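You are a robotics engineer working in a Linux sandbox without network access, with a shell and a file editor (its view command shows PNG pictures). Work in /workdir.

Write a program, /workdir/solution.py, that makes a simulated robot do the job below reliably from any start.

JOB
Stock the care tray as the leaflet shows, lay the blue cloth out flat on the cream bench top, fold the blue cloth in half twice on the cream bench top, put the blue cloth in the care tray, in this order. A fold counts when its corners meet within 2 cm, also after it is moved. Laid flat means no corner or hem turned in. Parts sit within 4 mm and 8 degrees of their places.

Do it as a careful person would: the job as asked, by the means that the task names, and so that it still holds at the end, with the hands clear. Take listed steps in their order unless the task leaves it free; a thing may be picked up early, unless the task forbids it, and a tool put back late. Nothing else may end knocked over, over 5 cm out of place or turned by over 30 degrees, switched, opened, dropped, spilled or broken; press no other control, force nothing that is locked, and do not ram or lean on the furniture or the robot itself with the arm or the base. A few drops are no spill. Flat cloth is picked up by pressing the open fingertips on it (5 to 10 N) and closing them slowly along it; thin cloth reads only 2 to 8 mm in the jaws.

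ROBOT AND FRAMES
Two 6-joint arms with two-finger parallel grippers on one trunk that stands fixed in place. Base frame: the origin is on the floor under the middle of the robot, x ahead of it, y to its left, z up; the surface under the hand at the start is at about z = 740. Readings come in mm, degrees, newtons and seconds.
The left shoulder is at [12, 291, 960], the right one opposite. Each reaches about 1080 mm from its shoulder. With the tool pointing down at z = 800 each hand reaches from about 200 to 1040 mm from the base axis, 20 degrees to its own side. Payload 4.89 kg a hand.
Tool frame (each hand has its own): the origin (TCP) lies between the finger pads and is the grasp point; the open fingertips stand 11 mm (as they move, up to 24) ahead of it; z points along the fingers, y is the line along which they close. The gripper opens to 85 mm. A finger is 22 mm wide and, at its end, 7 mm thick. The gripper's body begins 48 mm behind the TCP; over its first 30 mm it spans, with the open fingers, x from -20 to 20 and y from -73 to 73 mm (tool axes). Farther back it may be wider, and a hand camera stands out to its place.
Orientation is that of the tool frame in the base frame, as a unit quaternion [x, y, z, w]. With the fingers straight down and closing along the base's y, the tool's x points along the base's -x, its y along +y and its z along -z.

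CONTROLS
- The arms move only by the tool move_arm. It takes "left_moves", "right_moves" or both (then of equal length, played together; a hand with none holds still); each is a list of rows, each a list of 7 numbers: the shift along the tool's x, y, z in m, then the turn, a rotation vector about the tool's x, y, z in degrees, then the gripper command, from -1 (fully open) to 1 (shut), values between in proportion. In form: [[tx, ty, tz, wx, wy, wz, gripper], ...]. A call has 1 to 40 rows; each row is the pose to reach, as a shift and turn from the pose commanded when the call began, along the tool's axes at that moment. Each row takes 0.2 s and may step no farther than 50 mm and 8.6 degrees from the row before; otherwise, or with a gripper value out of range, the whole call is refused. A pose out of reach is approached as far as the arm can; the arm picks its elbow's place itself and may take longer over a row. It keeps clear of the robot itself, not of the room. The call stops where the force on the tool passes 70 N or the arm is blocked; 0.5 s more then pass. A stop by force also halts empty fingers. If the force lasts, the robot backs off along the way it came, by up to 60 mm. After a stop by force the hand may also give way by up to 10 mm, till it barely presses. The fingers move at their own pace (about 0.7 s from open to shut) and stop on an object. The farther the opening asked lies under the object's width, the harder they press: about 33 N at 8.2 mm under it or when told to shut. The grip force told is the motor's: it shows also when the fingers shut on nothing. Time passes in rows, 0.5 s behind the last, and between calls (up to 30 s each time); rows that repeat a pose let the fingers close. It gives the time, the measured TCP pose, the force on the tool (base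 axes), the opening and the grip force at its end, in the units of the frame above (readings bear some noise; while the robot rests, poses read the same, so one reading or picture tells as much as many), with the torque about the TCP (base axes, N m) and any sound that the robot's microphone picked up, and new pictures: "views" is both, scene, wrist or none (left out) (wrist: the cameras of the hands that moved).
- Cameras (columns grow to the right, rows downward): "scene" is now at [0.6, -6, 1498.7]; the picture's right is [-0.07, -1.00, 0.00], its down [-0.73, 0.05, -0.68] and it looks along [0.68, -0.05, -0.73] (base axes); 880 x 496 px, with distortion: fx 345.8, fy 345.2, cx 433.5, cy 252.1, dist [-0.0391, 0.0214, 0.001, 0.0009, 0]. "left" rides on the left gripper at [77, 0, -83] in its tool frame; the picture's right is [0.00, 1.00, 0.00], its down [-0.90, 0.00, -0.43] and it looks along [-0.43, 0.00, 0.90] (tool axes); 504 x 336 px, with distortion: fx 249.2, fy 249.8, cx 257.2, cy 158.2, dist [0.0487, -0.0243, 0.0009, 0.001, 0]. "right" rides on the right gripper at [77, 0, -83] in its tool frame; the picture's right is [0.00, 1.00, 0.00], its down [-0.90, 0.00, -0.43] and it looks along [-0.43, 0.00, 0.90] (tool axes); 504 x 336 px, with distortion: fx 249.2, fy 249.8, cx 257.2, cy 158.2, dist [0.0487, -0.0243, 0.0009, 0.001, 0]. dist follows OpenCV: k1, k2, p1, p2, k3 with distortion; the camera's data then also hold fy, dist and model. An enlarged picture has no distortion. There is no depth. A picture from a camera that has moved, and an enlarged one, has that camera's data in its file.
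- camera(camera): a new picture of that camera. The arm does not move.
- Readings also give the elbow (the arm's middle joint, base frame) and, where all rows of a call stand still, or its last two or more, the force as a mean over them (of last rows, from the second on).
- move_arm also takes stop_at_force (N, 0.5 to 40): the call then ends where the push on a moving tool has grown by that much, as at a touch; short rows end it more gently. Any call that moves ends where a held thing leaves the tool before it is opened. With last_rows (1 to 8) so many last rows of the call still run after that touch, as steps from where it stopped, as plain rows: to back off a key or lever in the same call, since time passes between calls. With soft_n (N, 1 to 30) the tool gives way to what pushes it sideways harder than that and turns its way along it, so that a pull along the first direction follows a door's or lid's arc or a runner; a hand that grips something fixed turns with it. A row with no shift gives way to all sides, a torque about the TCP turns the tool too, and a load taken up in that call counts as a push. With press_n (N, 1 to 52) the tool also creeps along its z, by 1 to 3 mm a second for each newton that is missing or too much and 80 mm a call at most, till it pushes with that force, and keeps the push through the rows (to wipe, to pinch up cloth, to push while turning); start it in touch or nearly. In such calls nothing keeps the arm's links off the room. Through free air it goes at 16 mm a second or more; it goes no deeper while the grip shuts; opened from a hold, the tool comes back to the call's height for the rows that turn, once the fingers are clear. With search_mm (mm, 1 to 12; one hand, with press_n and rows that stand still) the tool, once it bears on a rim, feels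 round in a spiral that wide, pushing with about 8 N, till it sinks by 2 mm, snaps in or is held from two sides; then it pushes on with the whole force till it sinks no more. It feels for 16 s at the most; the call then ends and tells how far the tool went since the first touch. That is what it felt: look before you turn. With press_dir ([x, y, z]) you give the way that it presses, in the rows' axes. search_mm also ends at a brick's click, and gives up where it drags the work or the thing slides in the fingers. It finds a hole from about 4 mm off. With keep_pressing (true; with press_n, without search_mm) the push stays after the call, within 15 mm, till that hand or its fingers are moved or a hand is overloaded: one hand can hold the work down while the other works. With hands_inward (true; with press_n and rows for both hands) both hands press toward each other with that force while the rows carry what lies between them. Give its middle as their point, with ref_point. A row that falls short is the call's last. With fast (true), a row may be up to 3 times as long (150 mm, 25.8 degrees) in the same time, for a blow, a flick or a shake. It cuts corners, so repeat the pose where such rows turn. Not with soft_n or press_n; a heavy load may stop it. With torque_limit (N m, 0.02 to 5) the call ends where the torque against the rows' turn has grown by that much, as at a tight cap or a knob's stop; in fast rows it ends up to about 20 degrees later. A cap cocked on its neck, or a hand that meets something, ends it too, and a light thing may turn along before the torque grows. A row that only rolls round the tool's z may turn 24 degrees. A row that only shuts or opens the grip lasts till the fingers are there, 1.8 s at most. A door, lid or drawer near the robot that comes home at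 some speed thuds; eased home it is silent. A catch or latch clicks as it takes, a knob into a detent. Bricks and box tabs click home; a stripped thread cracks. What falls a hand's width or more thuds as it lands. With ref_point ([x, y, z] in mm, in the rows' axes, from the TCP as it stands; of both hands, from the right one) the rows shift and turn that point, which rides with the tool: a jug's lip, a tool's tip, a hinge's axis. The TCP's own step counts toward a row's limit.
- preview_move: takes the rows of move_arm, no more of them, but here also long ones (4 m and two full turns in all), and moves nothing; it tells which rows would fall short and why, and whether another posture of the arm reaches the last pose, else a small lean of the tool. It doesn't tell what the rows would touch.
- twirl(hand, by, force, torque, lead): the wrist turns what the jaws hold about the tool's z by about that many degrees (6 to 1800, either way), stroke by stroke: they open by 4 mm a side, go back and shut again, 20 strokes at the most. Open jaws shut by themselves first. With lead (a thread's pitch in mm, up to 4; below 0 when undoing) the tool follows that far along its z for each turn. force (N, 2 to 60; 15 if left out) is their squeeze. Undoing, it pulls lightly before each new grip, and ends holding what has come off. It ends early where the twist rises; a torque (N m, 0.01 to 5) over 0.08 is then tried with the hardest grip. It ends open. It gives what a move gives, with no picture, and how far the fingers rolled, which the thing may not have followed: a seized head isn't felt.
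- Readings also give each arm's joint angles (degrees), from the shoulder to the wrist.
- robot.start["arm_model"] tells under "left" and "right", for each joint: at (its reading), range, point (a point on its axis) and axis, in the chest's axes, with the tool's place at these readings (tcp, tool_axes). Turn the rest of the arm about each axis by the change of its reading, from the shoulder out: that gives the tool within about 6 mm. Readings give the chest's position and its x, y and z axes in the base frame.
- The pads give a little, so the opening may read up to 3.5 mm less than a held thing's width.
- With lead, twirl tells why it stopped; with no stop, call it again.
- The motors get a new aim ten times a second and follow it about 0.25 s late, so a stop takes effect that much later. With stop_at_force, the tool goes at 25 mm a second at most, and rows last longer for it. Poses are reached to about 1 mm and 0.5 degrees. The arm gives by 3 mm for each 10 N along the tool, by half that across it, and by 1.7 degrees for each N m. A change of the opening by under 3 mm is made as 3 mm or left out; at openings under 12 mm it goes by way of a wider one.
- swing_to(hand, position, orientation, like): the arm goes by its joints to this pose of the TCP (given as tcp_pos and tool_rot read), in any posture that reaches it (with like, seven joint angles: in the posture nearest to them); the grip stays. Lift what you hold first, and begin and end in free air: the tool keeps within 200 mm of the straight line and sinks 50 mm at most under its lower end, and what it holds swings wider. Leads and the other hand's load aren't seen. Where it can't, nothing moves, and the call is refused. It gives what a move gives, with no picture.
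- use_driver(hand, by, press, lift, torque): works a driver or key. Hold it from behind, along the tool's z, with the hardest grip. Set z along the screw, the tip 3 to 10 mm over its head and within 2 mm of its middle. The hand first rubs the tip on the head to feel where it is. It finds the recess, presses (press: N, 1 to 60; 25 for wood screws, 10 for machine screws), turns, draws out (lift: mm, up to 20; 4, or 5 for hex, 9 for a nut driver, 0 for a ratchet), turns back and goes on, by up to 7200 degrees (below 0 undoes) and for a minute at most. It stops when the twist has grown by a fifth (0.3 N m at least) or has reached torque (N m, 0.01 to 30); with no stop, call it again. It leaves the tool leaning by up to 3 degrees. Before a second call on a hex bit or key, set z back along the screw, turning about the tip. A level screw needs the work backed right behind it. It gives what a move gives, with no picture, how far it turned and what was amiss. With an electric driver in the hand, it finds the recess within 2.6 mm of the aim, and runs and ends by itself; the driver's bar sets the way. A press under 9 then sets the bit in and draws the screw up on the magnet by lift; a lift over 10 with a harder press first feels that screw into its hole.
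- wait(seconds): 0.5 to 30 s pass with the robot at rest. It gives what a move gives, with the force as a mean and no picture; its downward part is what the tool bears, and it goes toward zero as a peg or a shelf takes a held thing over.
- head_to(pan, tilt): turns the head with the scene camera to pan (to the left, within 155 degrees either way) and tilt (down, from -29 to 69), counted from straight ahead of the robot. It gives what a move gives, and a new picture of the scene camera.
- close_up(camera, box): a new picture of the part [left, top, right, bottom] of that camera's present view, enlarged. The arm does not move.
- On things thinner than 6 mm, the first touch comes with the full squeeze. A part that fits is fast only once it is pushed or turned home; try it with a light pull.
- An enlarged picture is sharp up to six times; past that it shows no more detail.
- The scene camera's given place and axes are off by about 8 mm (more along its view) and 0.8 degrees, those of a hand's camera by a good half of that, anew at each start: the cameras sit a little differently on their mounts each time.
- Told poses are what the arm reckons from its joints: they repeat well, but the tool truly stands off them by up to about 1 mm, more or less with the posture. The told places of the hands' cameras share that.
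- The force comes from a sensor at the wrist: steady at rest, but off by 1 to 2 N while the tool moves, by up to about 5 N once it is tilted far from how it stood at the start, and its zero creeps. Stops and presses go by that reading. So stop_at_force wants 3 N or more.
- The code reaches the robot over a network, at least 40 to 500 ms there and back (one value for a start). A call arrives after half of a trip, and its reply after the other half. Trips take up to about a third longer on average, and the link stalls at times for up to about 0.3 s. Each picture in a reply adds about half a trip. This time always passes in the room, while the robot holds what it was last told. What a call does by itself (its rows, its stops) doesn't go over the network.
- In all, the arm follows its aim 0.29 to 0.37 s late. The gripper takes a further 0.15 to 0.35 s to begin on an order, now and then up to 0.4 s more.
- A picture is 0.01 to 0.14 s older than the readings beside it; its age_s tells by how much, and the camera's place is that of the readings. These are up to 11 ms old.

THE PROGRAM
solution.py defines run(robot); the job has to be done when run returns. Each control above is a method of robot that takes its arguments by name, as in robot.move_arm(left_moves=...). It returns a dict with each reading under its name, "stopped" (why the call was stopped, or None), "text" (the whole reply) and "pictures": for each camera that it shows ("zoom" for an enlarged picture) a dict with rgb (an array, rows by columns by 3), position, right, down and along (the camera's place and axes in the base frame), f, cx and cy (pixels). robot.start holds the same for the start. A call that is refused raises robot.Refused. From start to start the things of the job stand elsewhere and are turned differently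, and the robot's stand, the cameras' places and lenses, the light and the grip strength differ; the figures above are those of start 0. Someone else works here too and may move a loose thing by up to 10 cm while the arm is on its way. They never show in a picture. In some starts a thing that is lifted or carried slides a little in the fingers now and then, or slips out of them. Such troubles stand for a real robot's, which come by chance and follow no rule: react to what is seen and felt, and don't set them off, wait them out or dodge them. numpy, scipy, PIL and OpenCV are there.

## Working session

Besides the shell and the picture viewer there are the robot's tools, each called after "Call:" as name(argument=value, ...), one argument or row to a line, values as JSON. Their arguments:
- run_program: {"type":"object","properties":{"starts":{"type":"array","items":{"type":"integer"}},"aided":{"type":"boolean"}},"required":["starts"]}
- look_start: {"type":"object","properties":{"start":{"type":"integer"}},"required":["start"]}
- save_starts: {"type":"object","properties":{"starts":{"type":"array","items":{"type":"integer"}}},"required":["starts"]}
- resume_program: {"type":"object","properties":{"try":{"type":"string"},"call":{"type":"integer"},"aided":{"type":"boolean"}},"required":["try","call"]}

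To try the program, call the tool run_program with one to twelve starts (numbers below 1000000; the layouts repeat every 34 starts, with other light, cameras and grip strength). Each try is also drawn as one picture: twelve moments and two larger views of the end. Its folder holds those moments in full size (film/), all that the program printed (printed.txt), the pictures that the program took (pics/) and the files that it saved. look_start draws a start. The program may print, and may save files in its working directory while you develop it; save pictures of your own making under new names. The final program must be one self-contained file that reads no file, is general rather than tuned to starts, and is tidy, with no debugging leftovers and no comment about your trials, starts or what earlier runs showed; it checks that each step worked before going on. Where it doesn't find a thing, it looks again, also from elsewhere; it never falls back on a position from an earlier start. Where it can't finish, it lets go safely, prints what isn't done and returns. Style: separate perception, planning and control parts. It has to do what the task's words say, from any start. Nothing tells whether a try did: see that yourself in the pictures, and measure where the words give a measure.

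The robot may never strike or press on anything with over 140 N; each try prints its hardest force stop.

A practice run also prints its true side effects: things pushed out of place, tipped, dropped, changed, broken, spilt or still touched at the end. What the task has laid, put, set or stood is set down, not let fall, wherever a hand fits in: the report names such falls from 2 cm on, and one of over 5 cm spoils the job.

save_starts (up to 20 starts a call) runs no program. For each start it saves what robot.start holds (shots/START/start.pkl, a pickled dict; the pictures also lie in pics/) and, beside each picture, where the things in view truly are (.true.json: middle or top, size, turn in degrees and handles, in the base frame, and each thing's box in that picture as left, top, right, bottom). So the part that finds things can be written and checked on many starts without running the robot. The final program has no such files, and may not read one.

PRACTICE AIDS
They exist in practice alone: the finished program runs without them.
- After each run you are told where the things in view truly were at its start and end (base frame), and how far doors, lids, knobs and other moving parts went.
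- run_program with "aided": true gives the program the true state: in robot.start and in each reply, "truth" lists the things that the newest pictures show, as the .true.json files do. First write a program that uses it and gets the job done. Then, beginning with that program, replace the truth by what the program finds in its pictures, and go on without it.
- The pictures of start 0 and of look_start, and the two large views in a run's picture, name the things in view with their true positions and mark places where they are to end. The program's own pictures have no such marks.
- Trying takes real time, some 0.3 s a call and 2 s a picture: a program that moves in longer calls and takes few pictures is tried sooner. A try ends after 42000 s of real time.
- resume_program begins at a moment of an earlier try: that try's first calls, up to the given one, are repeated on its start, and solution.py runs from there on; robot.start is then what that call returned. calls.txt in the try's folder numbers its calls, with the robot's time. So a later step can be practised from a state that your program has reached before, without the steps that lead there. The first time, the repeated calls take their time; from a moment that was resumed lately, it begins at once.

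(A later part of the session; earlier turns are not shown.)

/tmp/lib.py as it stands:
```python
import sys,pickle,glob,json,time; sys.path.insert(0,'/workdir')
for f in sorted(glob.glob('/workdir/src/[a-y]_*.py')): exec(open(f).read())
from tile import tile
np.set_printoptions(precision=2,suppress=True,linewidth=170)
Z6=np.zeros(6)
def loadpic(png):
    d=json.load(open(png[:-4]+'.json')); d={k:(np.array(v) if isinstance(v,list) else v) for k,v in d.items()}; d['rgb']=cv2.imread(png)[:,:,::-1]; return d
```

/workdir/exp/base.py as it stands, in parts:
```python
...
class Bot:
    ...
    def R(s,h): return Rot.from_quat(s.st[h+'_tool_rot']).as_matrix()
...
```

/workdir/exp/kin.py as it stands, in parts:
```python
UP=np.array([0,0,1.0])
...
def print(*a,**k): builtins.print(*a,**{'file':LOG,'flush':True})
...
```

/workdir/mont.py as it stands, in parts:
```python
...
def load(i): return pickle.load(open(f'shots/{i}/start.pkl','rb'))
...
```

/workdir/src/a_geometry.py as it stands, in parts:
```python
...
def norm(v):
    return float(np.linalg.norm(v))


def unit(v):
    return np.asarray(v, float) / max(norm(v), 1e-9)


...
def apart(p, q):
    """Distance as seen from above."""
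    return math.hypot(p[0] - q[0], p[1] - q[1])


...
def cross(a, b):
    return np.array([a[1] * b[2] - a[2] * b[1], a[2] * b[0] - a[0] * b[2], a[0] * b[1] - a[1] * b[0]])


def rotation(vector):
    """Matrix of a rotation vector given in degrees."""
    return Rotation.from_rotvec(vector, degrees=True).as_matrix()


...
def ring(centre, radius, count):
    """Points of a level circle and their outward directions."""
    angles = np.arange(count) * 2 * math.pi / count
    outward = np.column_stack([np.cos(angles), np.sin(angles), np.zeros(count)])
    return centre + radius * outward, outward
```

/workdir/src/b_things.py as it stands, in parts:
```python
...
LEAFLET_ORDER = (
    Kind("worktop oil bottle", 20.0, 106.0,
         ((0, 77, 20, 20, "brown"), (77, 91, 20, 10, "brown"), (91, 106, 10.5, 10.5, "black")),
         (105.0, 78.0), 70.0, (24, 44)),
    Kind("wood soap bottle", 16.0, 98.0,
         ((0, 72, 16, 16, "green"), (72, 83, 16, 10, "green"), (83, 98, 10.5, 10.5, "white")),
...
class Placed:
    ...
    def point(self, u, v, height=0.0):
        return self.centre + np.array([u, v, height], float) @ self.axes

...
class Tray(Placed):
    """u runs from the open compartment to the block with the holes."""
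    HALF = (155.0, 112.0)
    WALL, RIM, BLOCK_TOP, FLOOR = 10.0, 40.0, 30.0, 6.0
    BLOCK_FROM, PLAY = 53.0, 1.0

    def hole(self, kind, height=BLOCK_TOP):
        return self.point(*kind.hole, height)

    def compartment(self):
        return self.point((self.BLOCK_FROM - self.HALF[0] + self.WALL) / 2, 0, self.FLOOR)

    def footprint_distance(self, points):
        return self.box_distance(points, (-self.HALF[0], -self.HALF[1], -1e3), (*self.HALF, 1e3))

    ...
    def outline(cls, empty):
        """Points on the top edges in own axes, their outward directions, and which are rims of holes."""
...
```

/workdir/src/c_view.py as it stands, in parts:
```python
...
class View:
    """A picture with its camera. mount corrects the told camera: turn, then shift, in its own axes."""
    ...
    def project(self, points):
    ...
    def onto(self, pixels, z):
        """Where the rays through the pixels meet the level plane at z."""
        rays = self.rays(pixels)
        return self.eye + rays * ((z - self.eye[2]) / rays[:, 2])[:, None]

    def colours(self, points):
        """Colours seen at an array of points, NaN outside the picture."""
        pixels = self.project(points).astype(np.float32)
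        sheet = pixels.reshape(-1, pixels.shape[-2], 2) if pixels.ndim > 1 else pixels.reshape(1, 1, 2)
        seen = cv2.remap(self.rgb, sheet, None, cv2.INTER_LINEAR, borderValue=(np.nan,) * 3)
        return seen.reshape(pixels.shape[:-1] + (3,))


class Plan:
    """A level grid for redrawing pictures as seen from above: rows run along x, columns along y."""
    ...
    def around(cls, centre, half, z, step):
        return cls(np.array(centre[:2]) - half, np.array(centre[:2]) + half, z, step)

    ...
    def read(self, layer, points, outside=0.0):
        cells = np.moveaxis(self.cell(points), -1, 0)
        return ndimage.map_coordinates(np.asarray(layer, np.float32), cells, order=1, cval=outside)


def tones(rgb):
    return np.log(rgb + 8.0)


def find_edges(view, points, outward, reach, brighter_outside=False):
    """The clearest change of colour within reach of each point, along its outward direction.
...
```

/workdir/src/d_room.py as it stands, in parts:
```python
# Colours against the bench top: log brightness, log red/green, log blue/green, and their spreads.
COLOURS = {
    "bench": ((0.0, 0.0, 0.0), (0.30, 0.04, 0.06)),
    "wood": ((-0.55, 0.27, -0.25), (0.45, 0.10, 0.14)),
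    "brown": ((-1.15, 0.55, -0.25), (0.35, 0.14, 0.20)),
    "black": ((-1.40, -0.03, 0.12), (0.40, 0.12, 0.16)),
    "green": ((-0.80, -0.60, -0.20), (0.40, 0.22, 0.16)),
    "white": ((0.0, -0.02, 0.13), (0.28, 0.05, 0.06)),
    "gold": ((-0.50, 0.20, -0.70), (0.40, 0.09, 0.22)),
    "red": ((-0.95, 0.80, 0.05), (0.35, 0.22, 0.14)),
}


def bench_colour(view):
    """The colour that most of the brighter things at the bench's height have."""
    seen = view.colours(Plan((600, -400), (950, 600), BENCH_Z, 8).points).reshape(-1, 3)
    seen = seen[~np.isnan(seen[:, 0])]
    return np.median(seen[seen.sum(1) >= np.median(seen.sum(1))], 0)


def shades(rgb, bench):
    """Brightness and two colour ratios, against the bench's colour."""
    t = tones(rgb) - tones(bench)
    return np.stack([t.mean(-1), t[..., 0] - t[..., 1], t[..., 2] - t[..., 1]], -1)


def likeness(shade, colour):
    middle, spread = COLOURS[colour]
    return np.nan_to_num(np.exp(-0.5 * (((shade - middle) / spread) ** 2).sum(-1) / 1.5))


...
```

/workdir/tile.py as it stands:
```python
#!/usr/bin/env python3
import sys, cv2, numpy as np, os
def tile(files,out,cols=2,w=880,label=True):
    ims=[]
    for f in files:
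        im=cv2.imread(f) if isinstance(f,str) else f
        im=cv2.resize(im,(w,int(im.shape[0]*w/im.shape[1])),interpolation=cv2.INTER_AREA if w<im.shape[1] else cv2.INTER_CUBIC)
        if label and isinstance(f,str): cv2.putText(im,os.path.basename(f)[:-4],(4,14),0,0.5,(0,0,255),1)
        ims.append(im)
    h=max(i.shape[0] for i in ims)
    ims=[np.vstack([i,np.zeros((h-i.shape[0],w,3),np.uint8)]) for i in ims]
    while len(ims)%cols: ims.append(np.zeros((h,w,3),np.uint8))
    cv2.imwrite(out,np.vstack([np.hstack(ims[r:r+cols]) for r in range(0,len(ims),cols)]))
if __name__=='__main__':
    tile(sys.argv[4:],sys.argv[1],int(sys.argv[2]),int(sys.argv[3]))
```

```bash
cd /workdir && cat > /tmp/t5.py <<'EOF'
exec(open('/tmp/lib.py').read())
for s in(0,5,12,20):
    T,out=pickle.load(open(f'/workdir/runs/012_start{s}/data.pkl','rb')); tr=T['care tray']
    M,c,y=pickle.load(open(f'/tmp/cal{s}.pkl','rb')); t=Tray(c,y)
    local,outw,rims=Tray.outline(LEAFLET_ORDER); R=[]
    for o in out:
        if o[0].endswith('zoom') and o[0].startswith('tray'):
            cam=o[0].split()[1]; v=View(o[1],cam,M[cam])
            px,st=find_edges(v,t.centre+local@t.axes,outw@t.axes,3.0)
            r=((t.local(v.onto(px,c[2]+local[:,2]))-local)*outw).sum(1); r[st<0.03]=np.nan
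            R.append(np.r_[np.nanmedian(r[:160].reshape(5,32),1),np.nanmedian(r[160:].reshape(-1,16),1)])
    print(s,np.nanmedian(R,0),'\n ',np.nanstd(R,0))
    z=View(out[1][1],'scene',M['scene']); fx={0:490,5:490,12:540,20:490}[s]
    g=Plan((fx-30,c[1]-200),(fx+14,c[1]+200),740,2); print(np.nanmean(tones(z.colours(g.points)).mean(-1),1))
EOF
python3 /tmp/t5.py 2>&1 | grep -v -i warn | grep -v "^  return\|^  var\|^  R.app\|^  print"
```

```text
0 [-0.02  0.02  0.    0.13  0.07 -0.6   2.21 -0.22 -0.34  1.82 -0.09   nan   nan -0.28] 
  [0.02 0.03 0.03 0.04 0.03 1.33 0.06 0.11 0.12 0.14 0.16  nan  nan 0.08]
[4.34 4.34 4.3  4.66 4.84 4.82 4.82 4.82 4.82 4.83 4.84 5.09 5.11 5.09 5.09 5.09 5.08 5.08 5.08 5.08 5.07 5.07]
5 [-0.07 -0.1  -0.14 -0.12 -0.2  -0.5   1.72 -0.02 -0.53  2.06  0.1    nan   nan  0.01] 
  [0.06 0.07 0.09 0.11 0.14 0.27 0.26 0.2  0.45 0.36 0.32  nan  nan 0.2 ]
[4.49 4.46 4.67 5.   4.96 4.96 4.96 4.96 4.97 4.94 5.14 5.27 5.22 5.22 5.21 5.21 5.2  5.2  5.19 5.18 5.16 5.15]
12 [-0.09 -0.07 -0.04  0.02 -0.02 -0.33  2.17 -0.01 -0.45  1.69 -0.16   nan  0.92 -0.25] 
  [0.03 0.03 0.06 0.02 0.03 0.77 2.42 0.13 0.28 0.31 0.1   nan 0.   0.19]
[4.35 4.67 4.81 4.8  4.81 4.81 4.81 4.81 4.8  4.91 5.09 5.1  5.09 5.09 5.09 5.08 5.08 5.08 5.08 5.08 5.07 5.07]
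20 [-0.17 -0.15 -0.1  -0.02 -0.03 -0.27  2.44 -0.06 -0.5   1.73  0.03   nan   nan -0.17] 
  [0.04 0.04 0.05 0.09 0.09 0.19 0.15 0.05 0.21 0.21 0.08  nan  nan 0.09]
[4.4  4.38 4.67 4.89 4.87 4.88 4.88 4.88 4.88 4.88 5.09 5.18 5.15 5.15 5.15 5.15 5.15 5.15 5.15 5.14 5.14 5.14]
```

```bash
cd /workdir && sed -i 's/^BENCH_WIDTH, BENCH_DEPTH = .*/BENCH_WIDTH, BENCH_DEPTH = 1300.0, 800.0/; s/WALL, RIM, BLOCK_TOP, FLOOR = 10.0/WALL, RIM, BLOCK_TOP, FLOOR = 8.0/; s/BLOCK_FROM, PLAY = 53.0/BLOCK_FROM, PLAY = 55.0/' src/b_things.py && python3 /tmp/t4.py | grep -v bench && cat > /tmp/t6.py <<'EOF'
exec(open('/tmp/lib.py').read())
import collections
acc=collections.defaultdict(list)
for s in(0,5,12,20):
    T,out=pickle.load(open(f'/workdir/runs/012_start{s}/data.pkl','rb'))
    M,c,y=pickle.load(open(f'/tmp/cal{s}.pkl','rb')); t=Tray(c,y)
    refs={'scene':bench_colour(View(out[0][1],'scene',M['scene'])),'right':bench_colour(View([o for o in out if o[0]=='tray right full'][3][1],'right',M['right']))}
    print(s,refs, [np.median(o[1]['rgb'][:100].reshape(-1,3),0) for o in out if o[0] in T][:4])
    for o in out:
        if o[0]=='sz' or o[0] in T:
            cam='scene' if o[0]=='sz' else 'right'; v=View(o[1],cam,M[cam])
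            for k in LEAFLET_ORDER:
                if k.name not in T or (cam=='right' and k.name!=o[0]): continue
                p=at(T[k.name]['centre'],740); tw=unit(at(v.eye-p)); la=cross(tw,UP); b=k.bands[-1]
                acc[k.name,'top',cam].append(np.median(shades(v.colours(ring(p+UP*k.height,b[2]*.4,8)[0]),refs[cam]),0))
                if apart(v.eye,p)>100:
                  for b in (k.bands[0],k.bands[-1]):
                    z=b[0]+.85*(b[1]-b[0]) if b is k.bands[0] else (b[0]+b[1])/2
                    P=np.array([p+UP*z+b[2]*(tw*math.cos(a)+la*math.sin(a)) for a in(-.6,0,.6)])
                    acc[k.name,b[4]+str(b[0]),cam].append(np.median(shades(v.colours(P),refs[cam]),0))
            if cam=='scene':
                for nm,P in(('block',[t.point(u,w,30) for u in(65,145) for w in(-50,0,50)]),('floor',[t.point(u,w,6) for u in(-100,0) for w in(-50,0,50)])):
                    acc['tray',nm,cam].append(np.median(shades(v.colours(np.array(P)),refs[cam]),0))
for k in sorted(acc): a=np.array(acc[k]); print(k,len(a),np.nanmedian(a,0),np.nanmin(a,0),np.nanmax(a,0))
EOF
python3 /tmp/t6.py 2>&1 | grep -v Warn
```

```text
   [0.59 1.02 0.94 0.95 0.7 ] [ 658.58 -249.51  740.5 ] -94.9 [ 0.06 -0.86  0.49 -0.36 -0.34 -5.98] [0. 0. 0. 0. 0. 0.] 0.68 4.5
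  scene [  0.09  -0.36  -0.3  -13.82  -4.76   1.48] 0.95 [482.34 -94.99 740.  ] -1.0 leaf (array([ 984.09, -159.24,  740.  ]), -16.0)
   [0.76 0.9  0.81 0.79 0.79 0.89 0.98 0.98 0.89 0.86] [ 641.84 -108.49  739.91] 94.05 [ 0.02  0.12 -0.04  0.82  4.3  -1.8 ] [ 0.21  0.   -0.18 -4.07  0.57 -0.17] 0.69 6.9
  scene [ -0.13  -0.95  -0.82  11.63  -2.77 -22.69] 0.97 [479.62  44.   740.  ] 0.5 leaf (array([979.72, -73.79, 740.  ]), -12.0)
   [0.71 1.08 1.01 0.97 0.83] [ 715.86 -210.75  740.01] -99.93 [ 0.13 -0.02 -0.06  2.68 -1.94 -4.43] [0. 0. 0. 0. 0. 0.] 0.71 4.3
  scene [-0.39 -0.31 -0.07  1.81 -1.91 10.78] 0.96 [529.58 -48.   740.  ] -0.5 leaf (array([1009.46, -138.15,  740.  ]), 4.0)
   [0.61 1.03 1.01 0.95 0.76 0.72 0.71] [667.68 -91.91 740.23] -86.19 [ 0.17 -0.31 -0.01  2.93  2.14 -1.26] [-0.42 -0.22  0.54  2.01  0.41 12.44] 0.67 5.5
  scene [ 0.22 -0.3   1.26  2.27 -1.33 -5.42] 0.92 [481.89 102.   740.  ] -0.5 leaf (array([1017.77,   71.84,  740.  ]), -10.0)
0 {'scene': array([186.  , 168.2 , 137.22], dtype=float32), 'right': array([173.56, 158.97, 128.12], dtype=float32)} [array([153., 140., 112.]), array([142., 129., 102.]), array([133., 121.,  95.]), array([156., 143., 114.])]
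5 {'scene': array([185.37, 184.68, 174.72], dtype=float32), 'right': array([187.  , 175.08, 162.97], dtype=float32)} [array([147., 137., 127.]), array([155., 144., 133.]), array([171., 160., 150.]), array([147., 138., 128.])]
12 {'scene': array([181.58, 167.4 , 138.05], dtype=float32), 'right': array([166.94, 151.88, 123.73], dtype=float32)} [array([142., 127., 101.]), array([149., 135., 109.]), array([158., 145., 118.]), array([156., 143., 115.])]
20 {'scene': array([176.62, 166.69, 153.62], dtype=float32), 'right': array([140.93, 136.9 , 126.02], dtype=float32)} [array([135., 131., 121.]), array([118., 115., 105.]), array([130., 127., 117.]), array([131., 128., 118.])]
('beeswax jar', 'gold0', 'right') 4 [-0.61  0.19 -0.69] [-0.97  0.18 -0.73] [-0.53  0.21 -0.68]
('beeswax jar', 'gold0', 'scene') 4 [-0.61  0.19 -0.7 ] [-0.75  0.16 -0.74] [-0.49  0.2  -0.56]
('beeswax jar', 'gold39', 'right') 4 [-0.72  0.18 -0.6 ] [-0.76  0.18 -0.61] [-0.65  0.19 -0.57]
('beeswax jar', 'gold39', 'scene') 4 [-0.82  0.2  -0.7 ] [-0.89  0.2  -0.72] [-0.79  0.22 -0.66]
('beeswax jar', 'top', 'right') 8 [-0.59  0.16 -0.52] [-0.69  0.15 -0.54] [-0.52  0.16 -0.52]
('beeswax jar', 'top', 'scene') 4 [-0.7   0.16 -0.51] [-0.74  0.16 -0.54] [-0.64  0.16 -0.5 ]
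('touch-up pen', 'black52', 'right') 4 [-1.35  0.03 -0.  ] [-1.52  0.02 -0.01] [-1.26  0.05  0.01]
('touch-up pen', 'black52', 'scene') 4 [-1.45  0.04 -0.01] [-1.59  0.   -0.04] [-1.24  0.09  0.03]
('touch-up pen', 'top', 'right') 4 [-1.25 -0.02  0.09] [-1.29 -0.03  0.08] [-1.09 -0.01  0.1 ]
('touch-up pen', 'top', 'scene') 4 [-1.19 -0.01  0.07] [-1.28 -0.02  0.03] [-1.1   0.01  0.08]
('touch-up pen', 'white0', 'right') 4 [-0.21 -0.01  0.03] [-0.26 -0.01  0.02] [-0.16 -0.01  0.05]
('touch-up pen', 'white0', 'scene') 4 [-0.07 -0.01  0.03] [-0.1  -0.01  0.03] [-0.02 -0.01  0.04]
('touch-up stick', 'red0', 'right') 4 [-0.98  0.69 -0.09] [-0.99  0.68 -0.11] [-0.88  0.71 -0.08]
('touch-up stick', 'red0', 'scene') 4 [-0.91  0.74 -0.12] [-0.99  0.74 -0.13] [-0.89  0.75 -0.09]
('touch-up stick', 'red50', 'right') 4 [-1.13  0.6  -0.06] [-1.16  0.56 -0.1 ] [-1.04  0.61 -0.05]
('touch-up stick', 'red50', 'scene') 4 [-1.11  0.65 -0.09] [-1.22  0.61 -0.13] [-1.07  0.66 -0.06]
('touch-up stick', 'top', 'right') 7 [-0.87  0.57  0.01] [-0.98  0.56 -0.  ] [-0.83  0.59  0.02]
('touch-up stick', 'top', 'scene') 4 [-0.92  0.59 -0.  ] [-0.95  0.58 -0.03] [-0.88  0.59  0.02]
('tray', 'block', 'scene') 4 [-0.42  0.21 -0.29] [-0.47  0.19 -0.29] [-0.36  0.22 -0.27]
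('tray', 'floor', 'scene') 4 [-0.44  0.21 -0.3 ] [-0.47  0.2  -0.31] [-0.41  0.22 -0.28]
('wood soap bottle', 'green0', 'right') 4 [-0.94 -0.42 -0.18] [-1.08 -0.62 -0.27] [-0.68 -0.38 -0.16]
('wood soap bottle', 'green0', 'scene') 4 [-0.88 -0.48 -0.22] [-1.   -0.49 -0.24] [-0.8  -0.47 -0.2 ]
('wood soap bottle', 'top', 'right') 8 [ 0.06 -0.03  0.07] [-0.06 -0.03  0.06] [ 0.15 -0.02  0.08]
('wood soap bottle', 'top', 'scene') 4 [ 0.06 -0.02  0.06] [-0.05 -0.02  0.06] [ 0.08 -0.02  0.06]
('wood soap bottle', 'white83', 'right') 4 [-0.08 -0.01  0.04] [-0.31 -0.01  0.03] [-0.05 -0.    0.05]
('wood soap bottle', 'white83', 'scene') 4 [-0.06 -0.01  0.04] [-0.1  -0.02  0.03] [-0.01 -0.01  0.05]
('worktop oil bottle', 'black91', 'right') 4 [-1.52  0.03  0.  ] [-1.58  0.01 -0.03] [-1.5   0.03  0.03]
('worktop oil bottle', 'black91', 'scene') 4 [-1.51  0.04 -0.01] [-1.54  0.03 -0.03] [-1.47  0.04  0.01]
('worktop oil bottle', 'brown0', 'right') 4 [-1.12  0.33 -0.28] [-1.19  0.31 -0.3 ] [-1.08  0.35 -0.25]
('worktop oil bottle', 'brown0', 'scene') 4 [-1.16  0.4  -0.39] [-1.22  0.38 -0.42] [-1.13  0.4  -0.34]
('worktop oil bottle', 'top', 'right') 8 [-1.21 -0.01  0.09] [-1.28 -0.03  0.07] [-1.1  -0.01  0.1 ]
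('worktop oil bottle', 'top', 'scene') 4 [-1.22 -0.01  0.07] [-1.28 -0.01  0.06] [-1.21  0.    0.09]
```

```bash
cd /workdir && python3 - <<'EOF'
import re
s=open('src/d_room.py').read()
a=s.index('COLOURS = {'); b=s.index('}\n',a)+2
s=s[:a]+'''COLOURS = {
    "bench": ((0.0, 0.0, 0.0), (0.30, 0.03, 0.04)),
    "wood": ((-0.55, 0.22, -0.29), (0.40, 0.06, 0.09)),
    "brown": ((-1.15, 0.37, -0.32), (0.26, 0.07, 0.11)),
    "black": ((-1.35, 0.01, 0.04), (0.28, 0.06, 0.08)),
    "green": ((-0.90, -0.48, -0.20), (0.30, 0.15, 0.10)),
    "white": ((-0.08, -0.015, 0.05), (0.25, 0.035, 0.035)),
    "gold": ((-0.68, 0.18, -0.62), (0.30, 0.05, 0.12)),
    "red": ((-0.98, 0.65, -0.05), (0.28, 0.11, 0.09)),
}
'''+s[b:]
s=s.replace('''def shades(rgb, bench):''','''def bench_colour_in(view, known):
    """The known colour of the bench, at the brightness that it has in this view."""
    shade = shades(view.rgb[::4, ::4], known).reshape(-1, 3)
    bare = shade[(abs(shade[:, 1]) < 0.04) & (abs(shade[:, 2]) < 0.05) & (abs(shade[:, 0]) < 0.5)]
    if len(bare) < 0.08 * len(shade):
        return known
    return known * math.exp(np.percentile(bare[:, 0], 65))


def shades(rgb, bench):''')
open('src/d_room.py','w').write(s)
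EOF
cat > src/e_items.py <<'EOF'


# An item's place: the middle of its bottom and the direction from there to its top.
Item = namedtuple("Item", "kind foot axis")


def colour_maps(view, reference, kind):
    shade = shades(cv2.GaussianBlur(view.rgb, (0, 0), 0.8), reference)
    return {colour: likeness(shade, colour).astype(np.float32)
            for colour in {band[4] for band in kind.bands} | {"white", "bench"}}


def item_scores(view, maps, kind, feet, axis):
    """How well the item's colours are seen, and no more of them beside it, for each of the feet."""
    def seen(colour, points):
        pixels = view.project(points).astype(np.float32)
        return ndimage.map_coordinates(maps[colour], pixels.T[::-1], order=0, cval=0.0)

    sight = view.eye - (feet + axis * kind.height / 2)
    across = sight - np.outer(sight @ axis, axis)
    sideways = np.linalg.norm(across, axis=1)
    toward = across / np.maximum(sideways, 1.0)[:, None]
    side = np.cross(axis, toward)
    slant = np.clip((sideways - kind.radius) / np.linalg.norm(sight, axis=1) * 2.5, 0, 1)
    facing = np.clip(sight @ axis / np.linalg.norm(sight, axis=1) * 2.5, 0, 1)
    total, weights = np.zeros(len(feet)), np.zeros(len(feet))

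    def add(values, weight):
        total[:] += values * weight
        weights[:] += weight

    top, top_radius, top_colour = feet + axis * kind.height, kind.bands[-1][3], kind.bands[-1][4]
    telling = {"white": 0.4}
    for way in (toward, -toward, side, -side):
        add(seen(top_colour, top + 0.6 * top_radius * way), facing * telling.get(top_colour, 1.0))
    for way in (-toward, side, -side):
        add(1 - seen(top_colour, top + (top_radius + 5) * way), facing * 0.4 * telling.get(top_colour, 1.0))
    for low, high, low_radius, high_radius, colour in kind.bands:
        radius = (low_radius + high_radius) / 2
        weight = telling.get(colour, 1.0) * (slant if low_radius == high_radius else 1.0)
        for height in np.linspace(low, high, 2 + int((high - low) / 13))[:-1] + min(7.0, (high - low) / 4):
            middle = feet + axis * height
            labelled = kind.label and kind.label[0] - 6 < height < kind.label[1] + 12
            for sign in (-1, 1):
                surface = middle + radius * (0.8 * toward + 0.6 * sign * side)
                add(np.maximum(seen(colour, surface), 0.6 * seen("white", surface) if labelled else 0),
                    weight * (0.4 if labelled else 1.0))
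                add(1 - seen(colour, middle + sign * (max(low_radius, high_radius) + 5) * side), 0.25 * weight)
    return total / weights


def spot_item(view, reference, kind, feet, axes=(UP,)):
    """The best of the offered places for the item, with its score."""
    pixels = view.project(feet + UP * 30)
    feet = feet[((pixels > 0) & (pixels < view.size)).all(1)]
    if not len(feet):
        return 0.0, None
    maps = colour_maps(view, reference, kind)
    best = (0.0, None)
    for axis in axes:
        offered = feet if axis[2] > 0.5 else feet + UP * kind.radius - axis * kind.height / 2
        scores = item_scores(view, maps, kind, offered, axis)
        if scores.max() > best[0]:
            best = (float(scores.max()), Item(kind, offered[np.argmax(scores)], axis))
    return best


def item_contour(item, eye):
    """Points on the item's outline as seen from the eye, with the directions across that outline."""
    kind, foot, axis = item
    level = float((eye - foot) @ axis)
    across = eye - foot - level * axis
    toward = unit(across)
    side = cross(axis, toward)
    points, normals = [], []

    def rim(height, radius, near):
        edge = math.acos(min(radius / max(norm(across), 1.0), 1.0))
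        for angle in np.linspace(-0.8, 0.8, 17) * (edge if near else math.pi - edge) + (0 if near else math.pi):
            radial = math.cos(angle) * toward + math.sin(angle) * side
            points.append(foot + axis * height + radial * radius)
            normal = unit(cross(cross(axis, radial), points[-1] - eye))
            normals.append(normal if normal @ radial > 0 else -normal)

    for low, high, radius, high_radius, _ in kind.bands:
        if radius == high_radius and norm(across) > 1.5 * radius:
            near = radius / norm(across)
            for sign in (-1, 1):
                radial = near * toward + sign * math.sqrt(1 - near * near) * side
                for height in np.linspace(low + 3, high - 3, 3 + int((high - low) / 6)):
                    points.append(foot + axis * height + radial * radius)
                    normals.append(radial)
    first, last = kind.bands[0], kind.bands[-1]
    rim(kind.height - 0.5, last[3] - 0.4, level < kind.height)
    if norm(across) > 1.5 * kind.radius:
        rim(0.7, first[2] - 0.4, level > 0)
        if last[4] != first[4]:
            rim(last[0], last[2], True)
    return np.array(points), np.array(normals)


def fit_item(view, item, shift, tilt, reaches=(5.0, 3.0, 1.5, 1.0)):
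    """Fits the item's outline. shift (along the base's axes) and tilt say how far it may be from the guess.

    Returns the item and the share of its outline that was found."""
    trust = 0.3 / np.r_[shift, [math.radians(tilt)] * 3]
    moved = np.zeros(6)
    for reach in reaches:
        points, normals = item_contour(item, view.eye)
        pixels, steps = find_edges(view, points, normals, reach)
        rays = view.rays(pixels)
        rays *= (((points - view.eye) * rays).sum(1) / (rays * rays).sum(1))[:, None]
        offsets = ((view.eye + rays - points) * normals).sum(1)
        middle = item.foot + item.axis * item.kind.hold
        design = np.hstack([normals, np.cross(points - middle, normals)])
        change, clear = np.zeros(6), np.clip(steps / 0.06, 0, 1) * (steps > 0.012)
        for tolerance in reach * np.array([2.0, 1.0, 0.5, 0.25, 0.25]):
            weights = np.sqrt(clear / (1 + ((offsets - design @ change) / tolerance) ** 2) ** 2)
            change = np.linalg.lstsq(np.vstack([design * weights[:, None], np.diag(trust)]),
                                     np.r_[offsets * weights, -moved * trust], rcond=None)[0]
        moved += change
        axis = unit(rotation(np.degrees(change[3:])) @ item.axis)
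        item = Item(item.kind, middle + change[:3] - axis * item.kind.hold, axis)
    return item, float(np.mean((abs(offsets - design @ change) < 0.6) & (steps > 0.012)))


def label_votes(view, reference, item):
    """For each degree round the item: up to +1 where this view shows its label, down to -1 where its bare body."""
    kind = item.kind
    _, outward = ring(item.foot, kind.radius, 360)
    heights = np.linspace(*kind.label, 14)
    shade = shades(view.colours(item.foot + kind.radius * outward + heights[:, None, None] * UP), reference)
    white = np.exp(-0.5 * ((shade[..., 1] / 0.08) ** 2 + (shade[..., 2] / 0.14) ** 2))
    body = likeness(shade, kind.bands[0][4])
    squarely = outward @ unit(view.eye - item.foot - UP * heights.mean())
    return (np.nan_to_num(white).mean(0) - body.mean(0)) * np.clip(squarely * 4 - 0.6, 0, 1)
EOF
cat > /tmp/t7.py <<'EOF'
exec(open('/tmp/lib.py').read())
ims=[]
for s in(0,5,12,20):
    T,out=pickle.load(open(f'/workdir/runs/012_start{s}/data.pkl','rb'))
    M,c,y=pickle.load(open(f'/tmp/cal{s}.pkl','rb')); t=Tray(c,y)
    refs={'scene':bench_colour(View(out[0][1],'scene',M['scene'])),'right':bench_colour(View([o for o in out if o[0]=='tray right full'][3][1],'right',M['right']))}
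    z=View(out[1][1],'scene',M['scene']); g=Plan((500,-650),(1000,400),740,3.0).points.reshape(-1,3); g=g[t.footprint_distance(g)>5]
    for k in LEAFLET_ORDER:
        if k.name not in T: continue
        t0=time.time(); true=at(T[k.name]['centre'],740)
        sc,it=spot_item(z,bench_colour_in(z,refs['scene']),k,g); sc2,_=spot_item(z,refs['scene'],k,g[np.linalg.norm(g-it.foot,axis=1)>45])
        line=f'{s} {k.name[:12]:12} scene {sc:.2f}/{sc2:.2f} {(it.foot-true)[:2]} {time.time()-t0:.1f}s'
        for o in out:
            if o[0]==k.name:
                v=View(o[1],'right',M['right']); ref=bench_colour_in(v,refs['right'])
                sc,w=spot_item(v,ref,k,Plan.around(it.foot,40,740,1.5).points.reshape(-1,3)); f,q=fit_item(v,w,(5,5,.3),0.2)
                line+=f' | {sc:.2f} {(w.foot-true)[:2]} {q:.2f} {(f.foot-true)}'
                if k.label and apart(v.eye,true)>100:
                    _,o_=ring(f.foot,1,360); o_=np.roll(o_,-int(T[k.name]['yaw']-90-180),0)
                    ims.append(np.nan_to_num(v.colours(f.foot+k.radius*o_+np.arange(70,0,-.5)[:,None,None]*UP)*1.4).clip(0,255)[:,:,::-1].astype(np.uint8))
        print(line)
tile(ims,'/workdir/v/a.png',4,360)
EOF
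python3 /tmp/t7.py
```

```text
0 worktop oil  scene 0.74/0.51 [1. 0.] 0.5s | 0.56 [3.  0.5] 0.85 [0.15 1.14 0.08] | 0.58 [3.  0.5] 0.90 [ 1.17  1.11 -0.08]
0 wood soap bo scene 0.85/0.53 [-1.  2.] 0.4s | 0.69 [ 2.5 -0.5] 0.66 [ 1.18  1.08 -0.1 ] | 0.77 [ 2.5 -2. ] 0.88 [ 0.71  1.11 -0.13]
0 beeswax jar  scene 0.84/0.48 [1. 5.] 0.3s | 0.78 [7.5 1. ] 0.69 [0.57 1.33 0.09] | 0.87 [6. 1.] 0.84 [0.23 0.79 0.11]
0 touch-up sti scene 0.76/0.48 [ 3. -1.] 0.3s | 0.63 [14.   5.5] 0.31 [13.1  2.7  0. ] | 0.76 [2. 1.] 0.94 [ 1.34  0.85 -0.15]
0 touch-up pen scene 0.70/0.58 [ 4. -2.] 0.3s | 0.79 [0.  1.5] 0.96 [-0.11  1.33  0.12]
5 worktop oil  scene 0.74/0.51 [ 8. -1.] 0.5s | 0.60 [2.5 1. ] 0.74 [-0.41  0.3   0.09] | 0.58 [1. 1.] 0.90 [ 0.38  0.28 -0.01]
5 wood soap bo scene 0.87/0.61 [9. 1.] 0.4s | 0.67 [2. 0.] 0.90 [-0.64  0.1   0.04] | 0.80 [6.5 1.5] 0.88 [ 0.06  0.32 -0.06]
5 beeswax jar  scene 0.86/0.43 [ 6. -8.] 0.4s | 0.82 [ 6.5 -1.5] 0.79 [ 0.28 -0.21  0.01] | 0.87 [ 5.  -1.5] 0.87 [ 0.21 -1.05 -0.  ]
5 touch-up sti scene 0.81/0.50 [2. 2.] 0.4s | 0.56 [14.5 -0.5] 0.35 [10.71  0.1   0.  ] | 0.79 [ 1.  -0.5] 0.96 [ 0.16 -0.68 -0.21]
5 touch-up pen scene 0.77/0.65 [-3.  2.] 0.4s | 0.78 [0.5 1. ] 0.91 [-0.51  0.19  0.14]
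12 worktop oil  scene 0.77/0.48 [ 0. -2.] 0.4s | 0.59 [3.5 0. ] 0.76 [ 0.2  -0.56  0.02] | 0.62 [ 2.  -1.5] 0.90 [ 0.72 -0.72 -0.03]
12 wood soap bo scene 0.87/0.52 [ 2. -3.] 0.4s | 0.61 [ 2.5 -1. ] 0.68 [-0.25 -0.36 -0.04] | 0.76 [2.5 0.5] 0.98 [-0.15 -0.69 -0.09]
12 beeswax jar  scene 0.84/0.57 [3. 2.] 0.3s | 0.80 [ 6.5 -0.5] 0.94 [-0.42 -0.86  0.15] | 0.87 [0.5 1. ] 0.94 [-0.1  -0.91  0.07]
12 touch-up sti scene 0.70/0.50 [ 3. -2.] 0.3s | 0.59 [14.  0.] 0.43 [12.73  1.57 -0.  ] | 0.78 [2. 0.] 0.93 [ 0.51 -0.34 -0.25]Traceback (most recent call last):
  File "/tmp/t7.py", line 16, in <module>
    sc,w=spot_item(v,ref,k,Plan.around(it.foot,40,740,1.5).points.reshape(-1,3)); f,q=fit_item(v,w,(5,5,.3),0.2)
                                                                                      ~~~~~~~~^^^^^^^^^^^^^^^^^^
  File "<string>", line 109, in fit_item
  File "<string>", line 70, in item_contour
TypeError: cannot unpack non-iterable NoneType object
```

View /workdir/v/a.png

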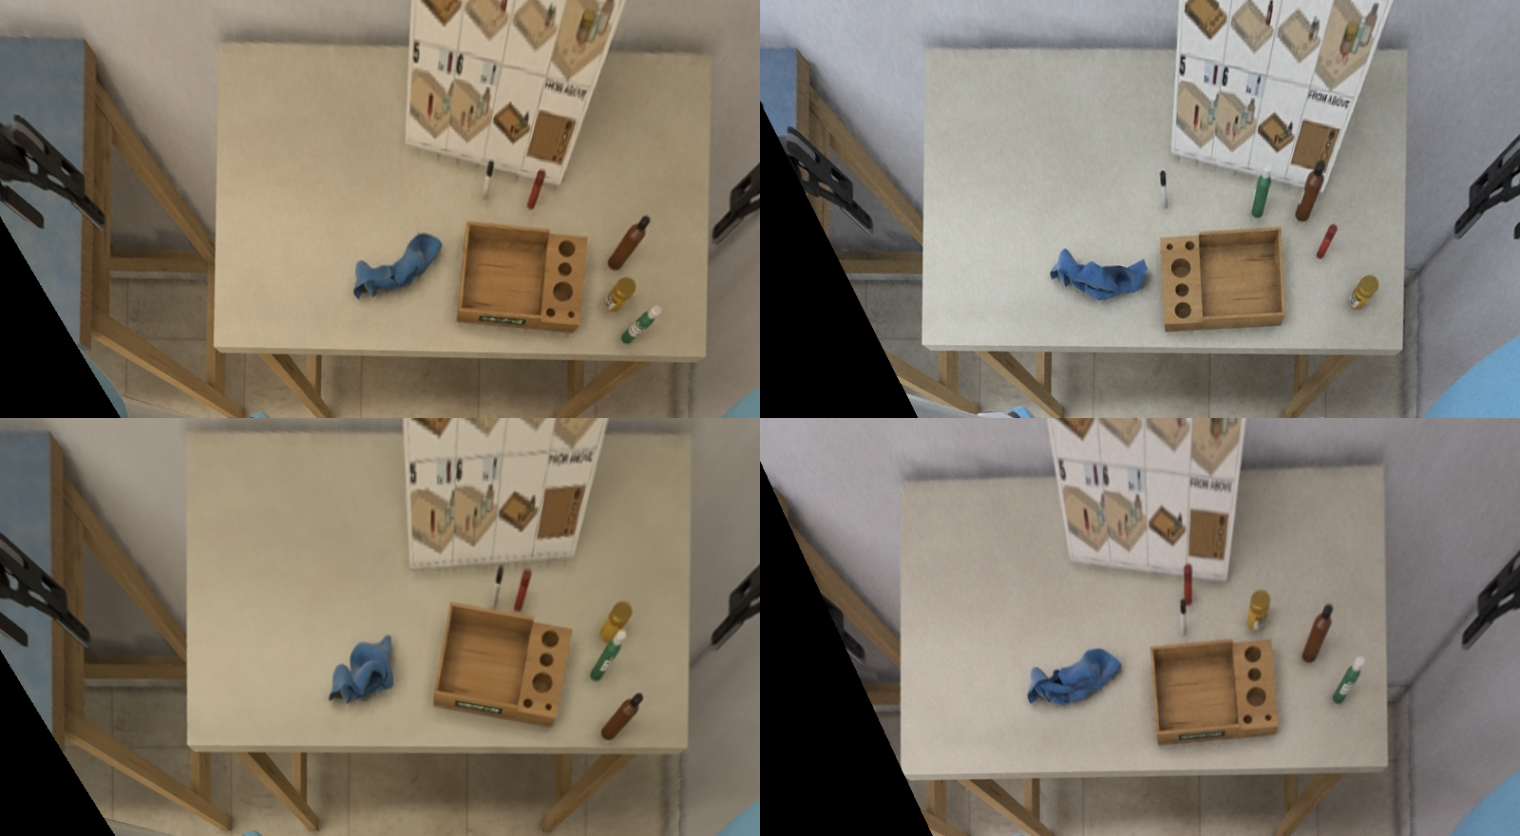

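```bash
cd /workdir && python3 - <<'EOF'
s=open('src/e_items.py').read()
a=s.index('    total, weights = np.zeros(len(feet))'); b=s.index('def spot_item')
s=s[:a]+'''    inside, beside = [], []
    top, top_radius, top_colour = feet + axis * kind.height, kind.bands[-1][3], kind.bands[-1][4]
    telling = {"white": 0.4}
    weight = facing * telling.get(top_colour, 1.0)
    for way in (toward, -toward, side, -side):
        inside.append((seen(top_colour, top + 0.6 * top_radius * way), weight))
    for way, share in ((-toward, 2.0), (side, 1.0), (-side, 1.0)):
        beside.append((seen(top_colour, top + (top_radius + 5) * way), weight * share))
    for low, high, low_radius, high_radius, colour in kind.bands:
        radius = (low_radius + high_radius) / 2
        weight = telling.get(colour, 1.0) * np.maximum(slant, low_radius != high_radius)
        for height in np.linspace(low, high, 2 + int((high - low) / 13))[:-1] + min(7.0, (high - low) / 4):
            middle = feet + axis * height
            labelled = kind.label and kind.label[0] - 6 < height < kind.label[1] + 12
            for sign in (-1, 1):
                surface = middle + radius * (0.85 * toward + 0.5 * sign * side)
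                inside.append((np.maximum(seen(colour, surface), 0.6 * seen("white", surface) if labelled else 0),
                               weight * (0.4 if labelled else 1.0)))
                beside.append((seen(colour, middle + sign * (max(low_radius, high_radius) + 5) * side), weight))
    own, spill = (sum(value * weight for value, weight in part) / (sum(weight for _, weight in part) + 1e-6)
                  for part in (inside, beside))
    return own * (1 - spill)


'''+s[b:]
s=s.replace('| {"white", "bench"}}','| {"white"}}')
open('src/e_items.py','w').write(s)
EOF
sed -i "s/; f,q=fit_item(v,w,(5,5,.3),0.2)/\n                if w is None: line+=' | none'; continue\n                f,q=fit_item(v,w,(5,5,.3),0.2)/" /tmp/t7.py; python3 /tmp/t7.py
```

```text
0 worktop oil  scene 0.65/0.37 [1. 0.] 0.4s | 0.43 [ 3. -1.] 0.85 [0.15 1.14 0.08] | 0.51 [3.  0.5] 0.90 [ 1.17  1.11 -0.08]
0 wood soap bo scene 0.79/0.37 [-1.  2.] 0.4s | 0.57 [ 2.5 -0.5] 0.66 [ 1.18  1.08 -0.1 ] | 0.70 [4.  2.5] 0.88 [ 0.71  1.11 -0.13]
0 beeswax jar  scene 0.75/0.41 [-2.  5.] 0.3s | 0.69 [7.5 1. ] 0.69 [0.57 1.33 0.09] | 0.82 [4.5 1. ] 0.84 [0.23 0.79 0.12]
0 touch-up sti scene 0.72/0.36 [ 3. -4.] 0.3s | 0.54 [14.   5.5] 0.31 [13.1  2.7  0. ] | 0.75 [2. 1.] 0.94 [ 1.34  0.85 -0.15]
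0 touch-up pen scene 0.62/0.49 [ 1. -2.] 0.3s | 0.72 [0.  1.5] 0.96 [-0.11  1.33  0.12]
5 worktop oil  scene 0.69/0.40 [8. 2.] 0.4s | 0.50 [2.5 1. ] 0.74 [-0.41  0.3   0.09] | 0.49 [1. 1.] 0.90 [ 0.38  0.28 -0.01]
5 wood soap bo scene 0.73/0.46 [9. 1.] 0.4s | 0.55 [2.  1.5] 0.90 [-0.64  0.1   0.04] | 0.73 [6.5 3. ] 0.88 [ 0.07  0.32 -0.06]
5 beeswax jar  scene 0.79/0.28 [ 6. -8.] 0.3s | 0.75 [ 6.5 -1.5] 0.79 [ 0.28 -0.21  0.01] | 0.85 [ 5.  -1.5] 0.87 [ 0.21 -1.05 -0.  ]
5 touch-up sti scene 0.74/0.36 [ 2. -1.] 0.3s | 0.42 [14.5 -0.5] 0.35 [10.71  0.1   0.  ] | 0.78 [ 1.  -0.5] 0.96 [ 0.16 -0.68 -0.21]
5 touch-up pen scene 0.67/0.52 [-3.  2.] 0.3s | 0.66 [0.5 1. ] 0.91 [-0.51  0.19  0.14]
12 worktop oil  scene 0.69/0.34 [ 3. -2.] 0.4s | 0.49 [3.5 0. ] 0.76 [ 0.2  -0.56  0.02] | 0.58 [2. 0.] 0.90 [ 0.72 -0.72 -0.03]
12 wood soap bo scene 0.83/0.38 [2. 0.] 0.4s | 0.47 [ 2.5 -1. ] 0.68 [-0.25 -0.36 -0.04] | 0.71 [2.5 0.5] 0.98 [-0.15 -0.69 -0.09]
12 beeswax jar  scene 0.75/0.41 [ 3. -1.] 0.3s | 0.72 [ 6.5 -2. ] 0.95 [-0.41 -0.85  0.15] | 0.84 [0.5 1. ] 0.94 [-0.1  -0.91  0.07]
12 touch-up sti scene 0.61/0.32 [0. 1.] 0.2s | 0.48 [14.  0.] 0.43 [12.73  1.57 -0.  ] | 0.77 [2.  1.5] 0.93 [ 0.51 -0.34 -0.25]
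12 touch-up pen scene 0.55/0.52 [-2.  1.] 0.2s | 0.61 [1.5 0. ] 0.98 [ 0.14 -0.39  0.06]
20 worktop oil  scene 0.67/0.38 [4. 0.] 0.5s | 0.43 [ 3. -1.] 0.70 [0.11 0.96 0.15] | 0.47 [1.5 0.5] 0.92 [ 0.76  0.86 -0.05]
20 wood soap bo scene 0.77/0.45 [ 1. -1.] 0.5s | 0.55 [ 3.  -0.5] 0.67 [ 1.51  0.67 -0.13] | 0.67 [4.5 1. ] 0.92 [ 0.81  0.27 -0.17]
20 beeswax jar  scene 0.72/0.36 [0. 1.] 0.4s | 0.71 [5.  1.5] 0.87 [ 0.32  0.61 -0.01] | 0.79 [5. 3.] 0.74 [ 0.65  1.01 -0.17]
20 touch-up sti scene 0.68/0.35 [ 0. -1.] 0.3s | 0.76 [2.  2.5] 0.94 [ 0.55  1.04 -0.24]
20 touch-up pen scene 0.60/0.50 [0. 2.] 0.4s | 0.65 [-1.   2.5] 0.93 [-0.95  1.46  0.13]
```

View /workdir/v/a.png

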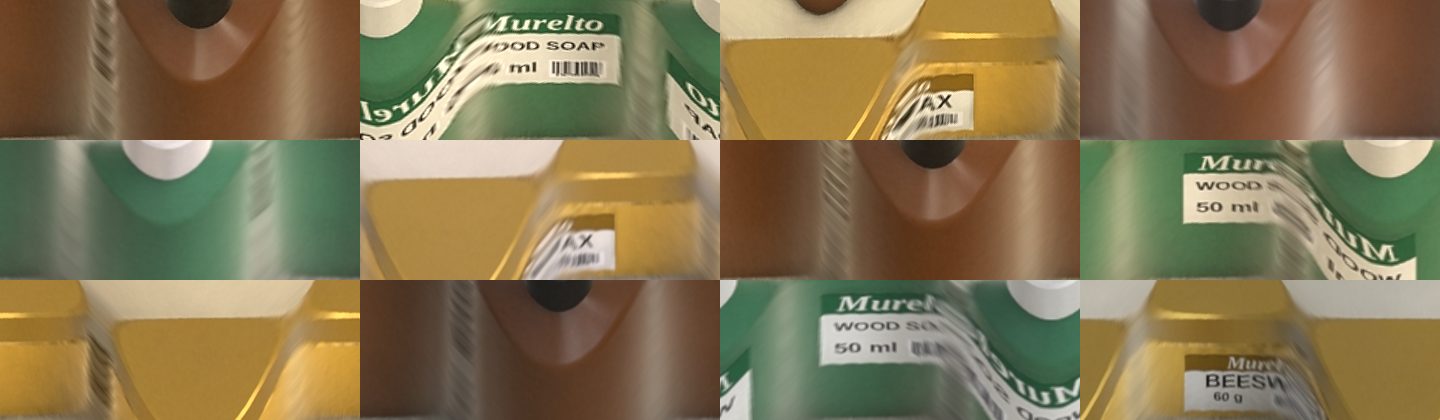

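```bash
cd /workdir && cat > /tmp/t8.py <<'EOF'
exec(open('/tmp/lib.py').read())
ims=[]
for s in(0,5,12):
    T,out=pickle.load(open(f'/workdir/runs/012_start{s}/data.pkl','rb'))
    M,c,y=pickle.load(open(f'/tmp/cal{s}.pkl','rb'))
    k=LEAFLET_ORDER[3]; o=[o for o in out if o[0]==k.name][0]; v=View(o[1],'right',M['right']); im=o[1]['rgb'][:,:,::-1].copy()
    for p in v.project(item_contour(Item(k,at(T[k.name]['centre'],740),UP),v.eye)[0]): im[int(p[1]),int(p[0])]=(0,255,0)
    ims.append(im[90:250,170:330]); ref=np.median(v.rgb[:80].reshape(-1,3),0)
    print(shades(v.colours(at(T[k.name]['centre'],740)+np.array([[0,0,70],[-10,0,60],[-10,0,30]])),ref))
tile(ims,'/workdir/v/a.png',3,320)
EOF
python3 /tmp/t8.py
```

```text
[[-0.82  0.59  0.01]
 [-0.56  0.29 -0.03]
 [-0.42  0.37 -0.02]]
[[-0.78  0.57  0.02]
 [-0.47  0.28 -0.02]
 [-0.38  0.36 -0.04]]
[[-0.48  0.46  0.22]
 [-0.32  0.19  0.17]
 [-0.17  0.27  0.18]]
```

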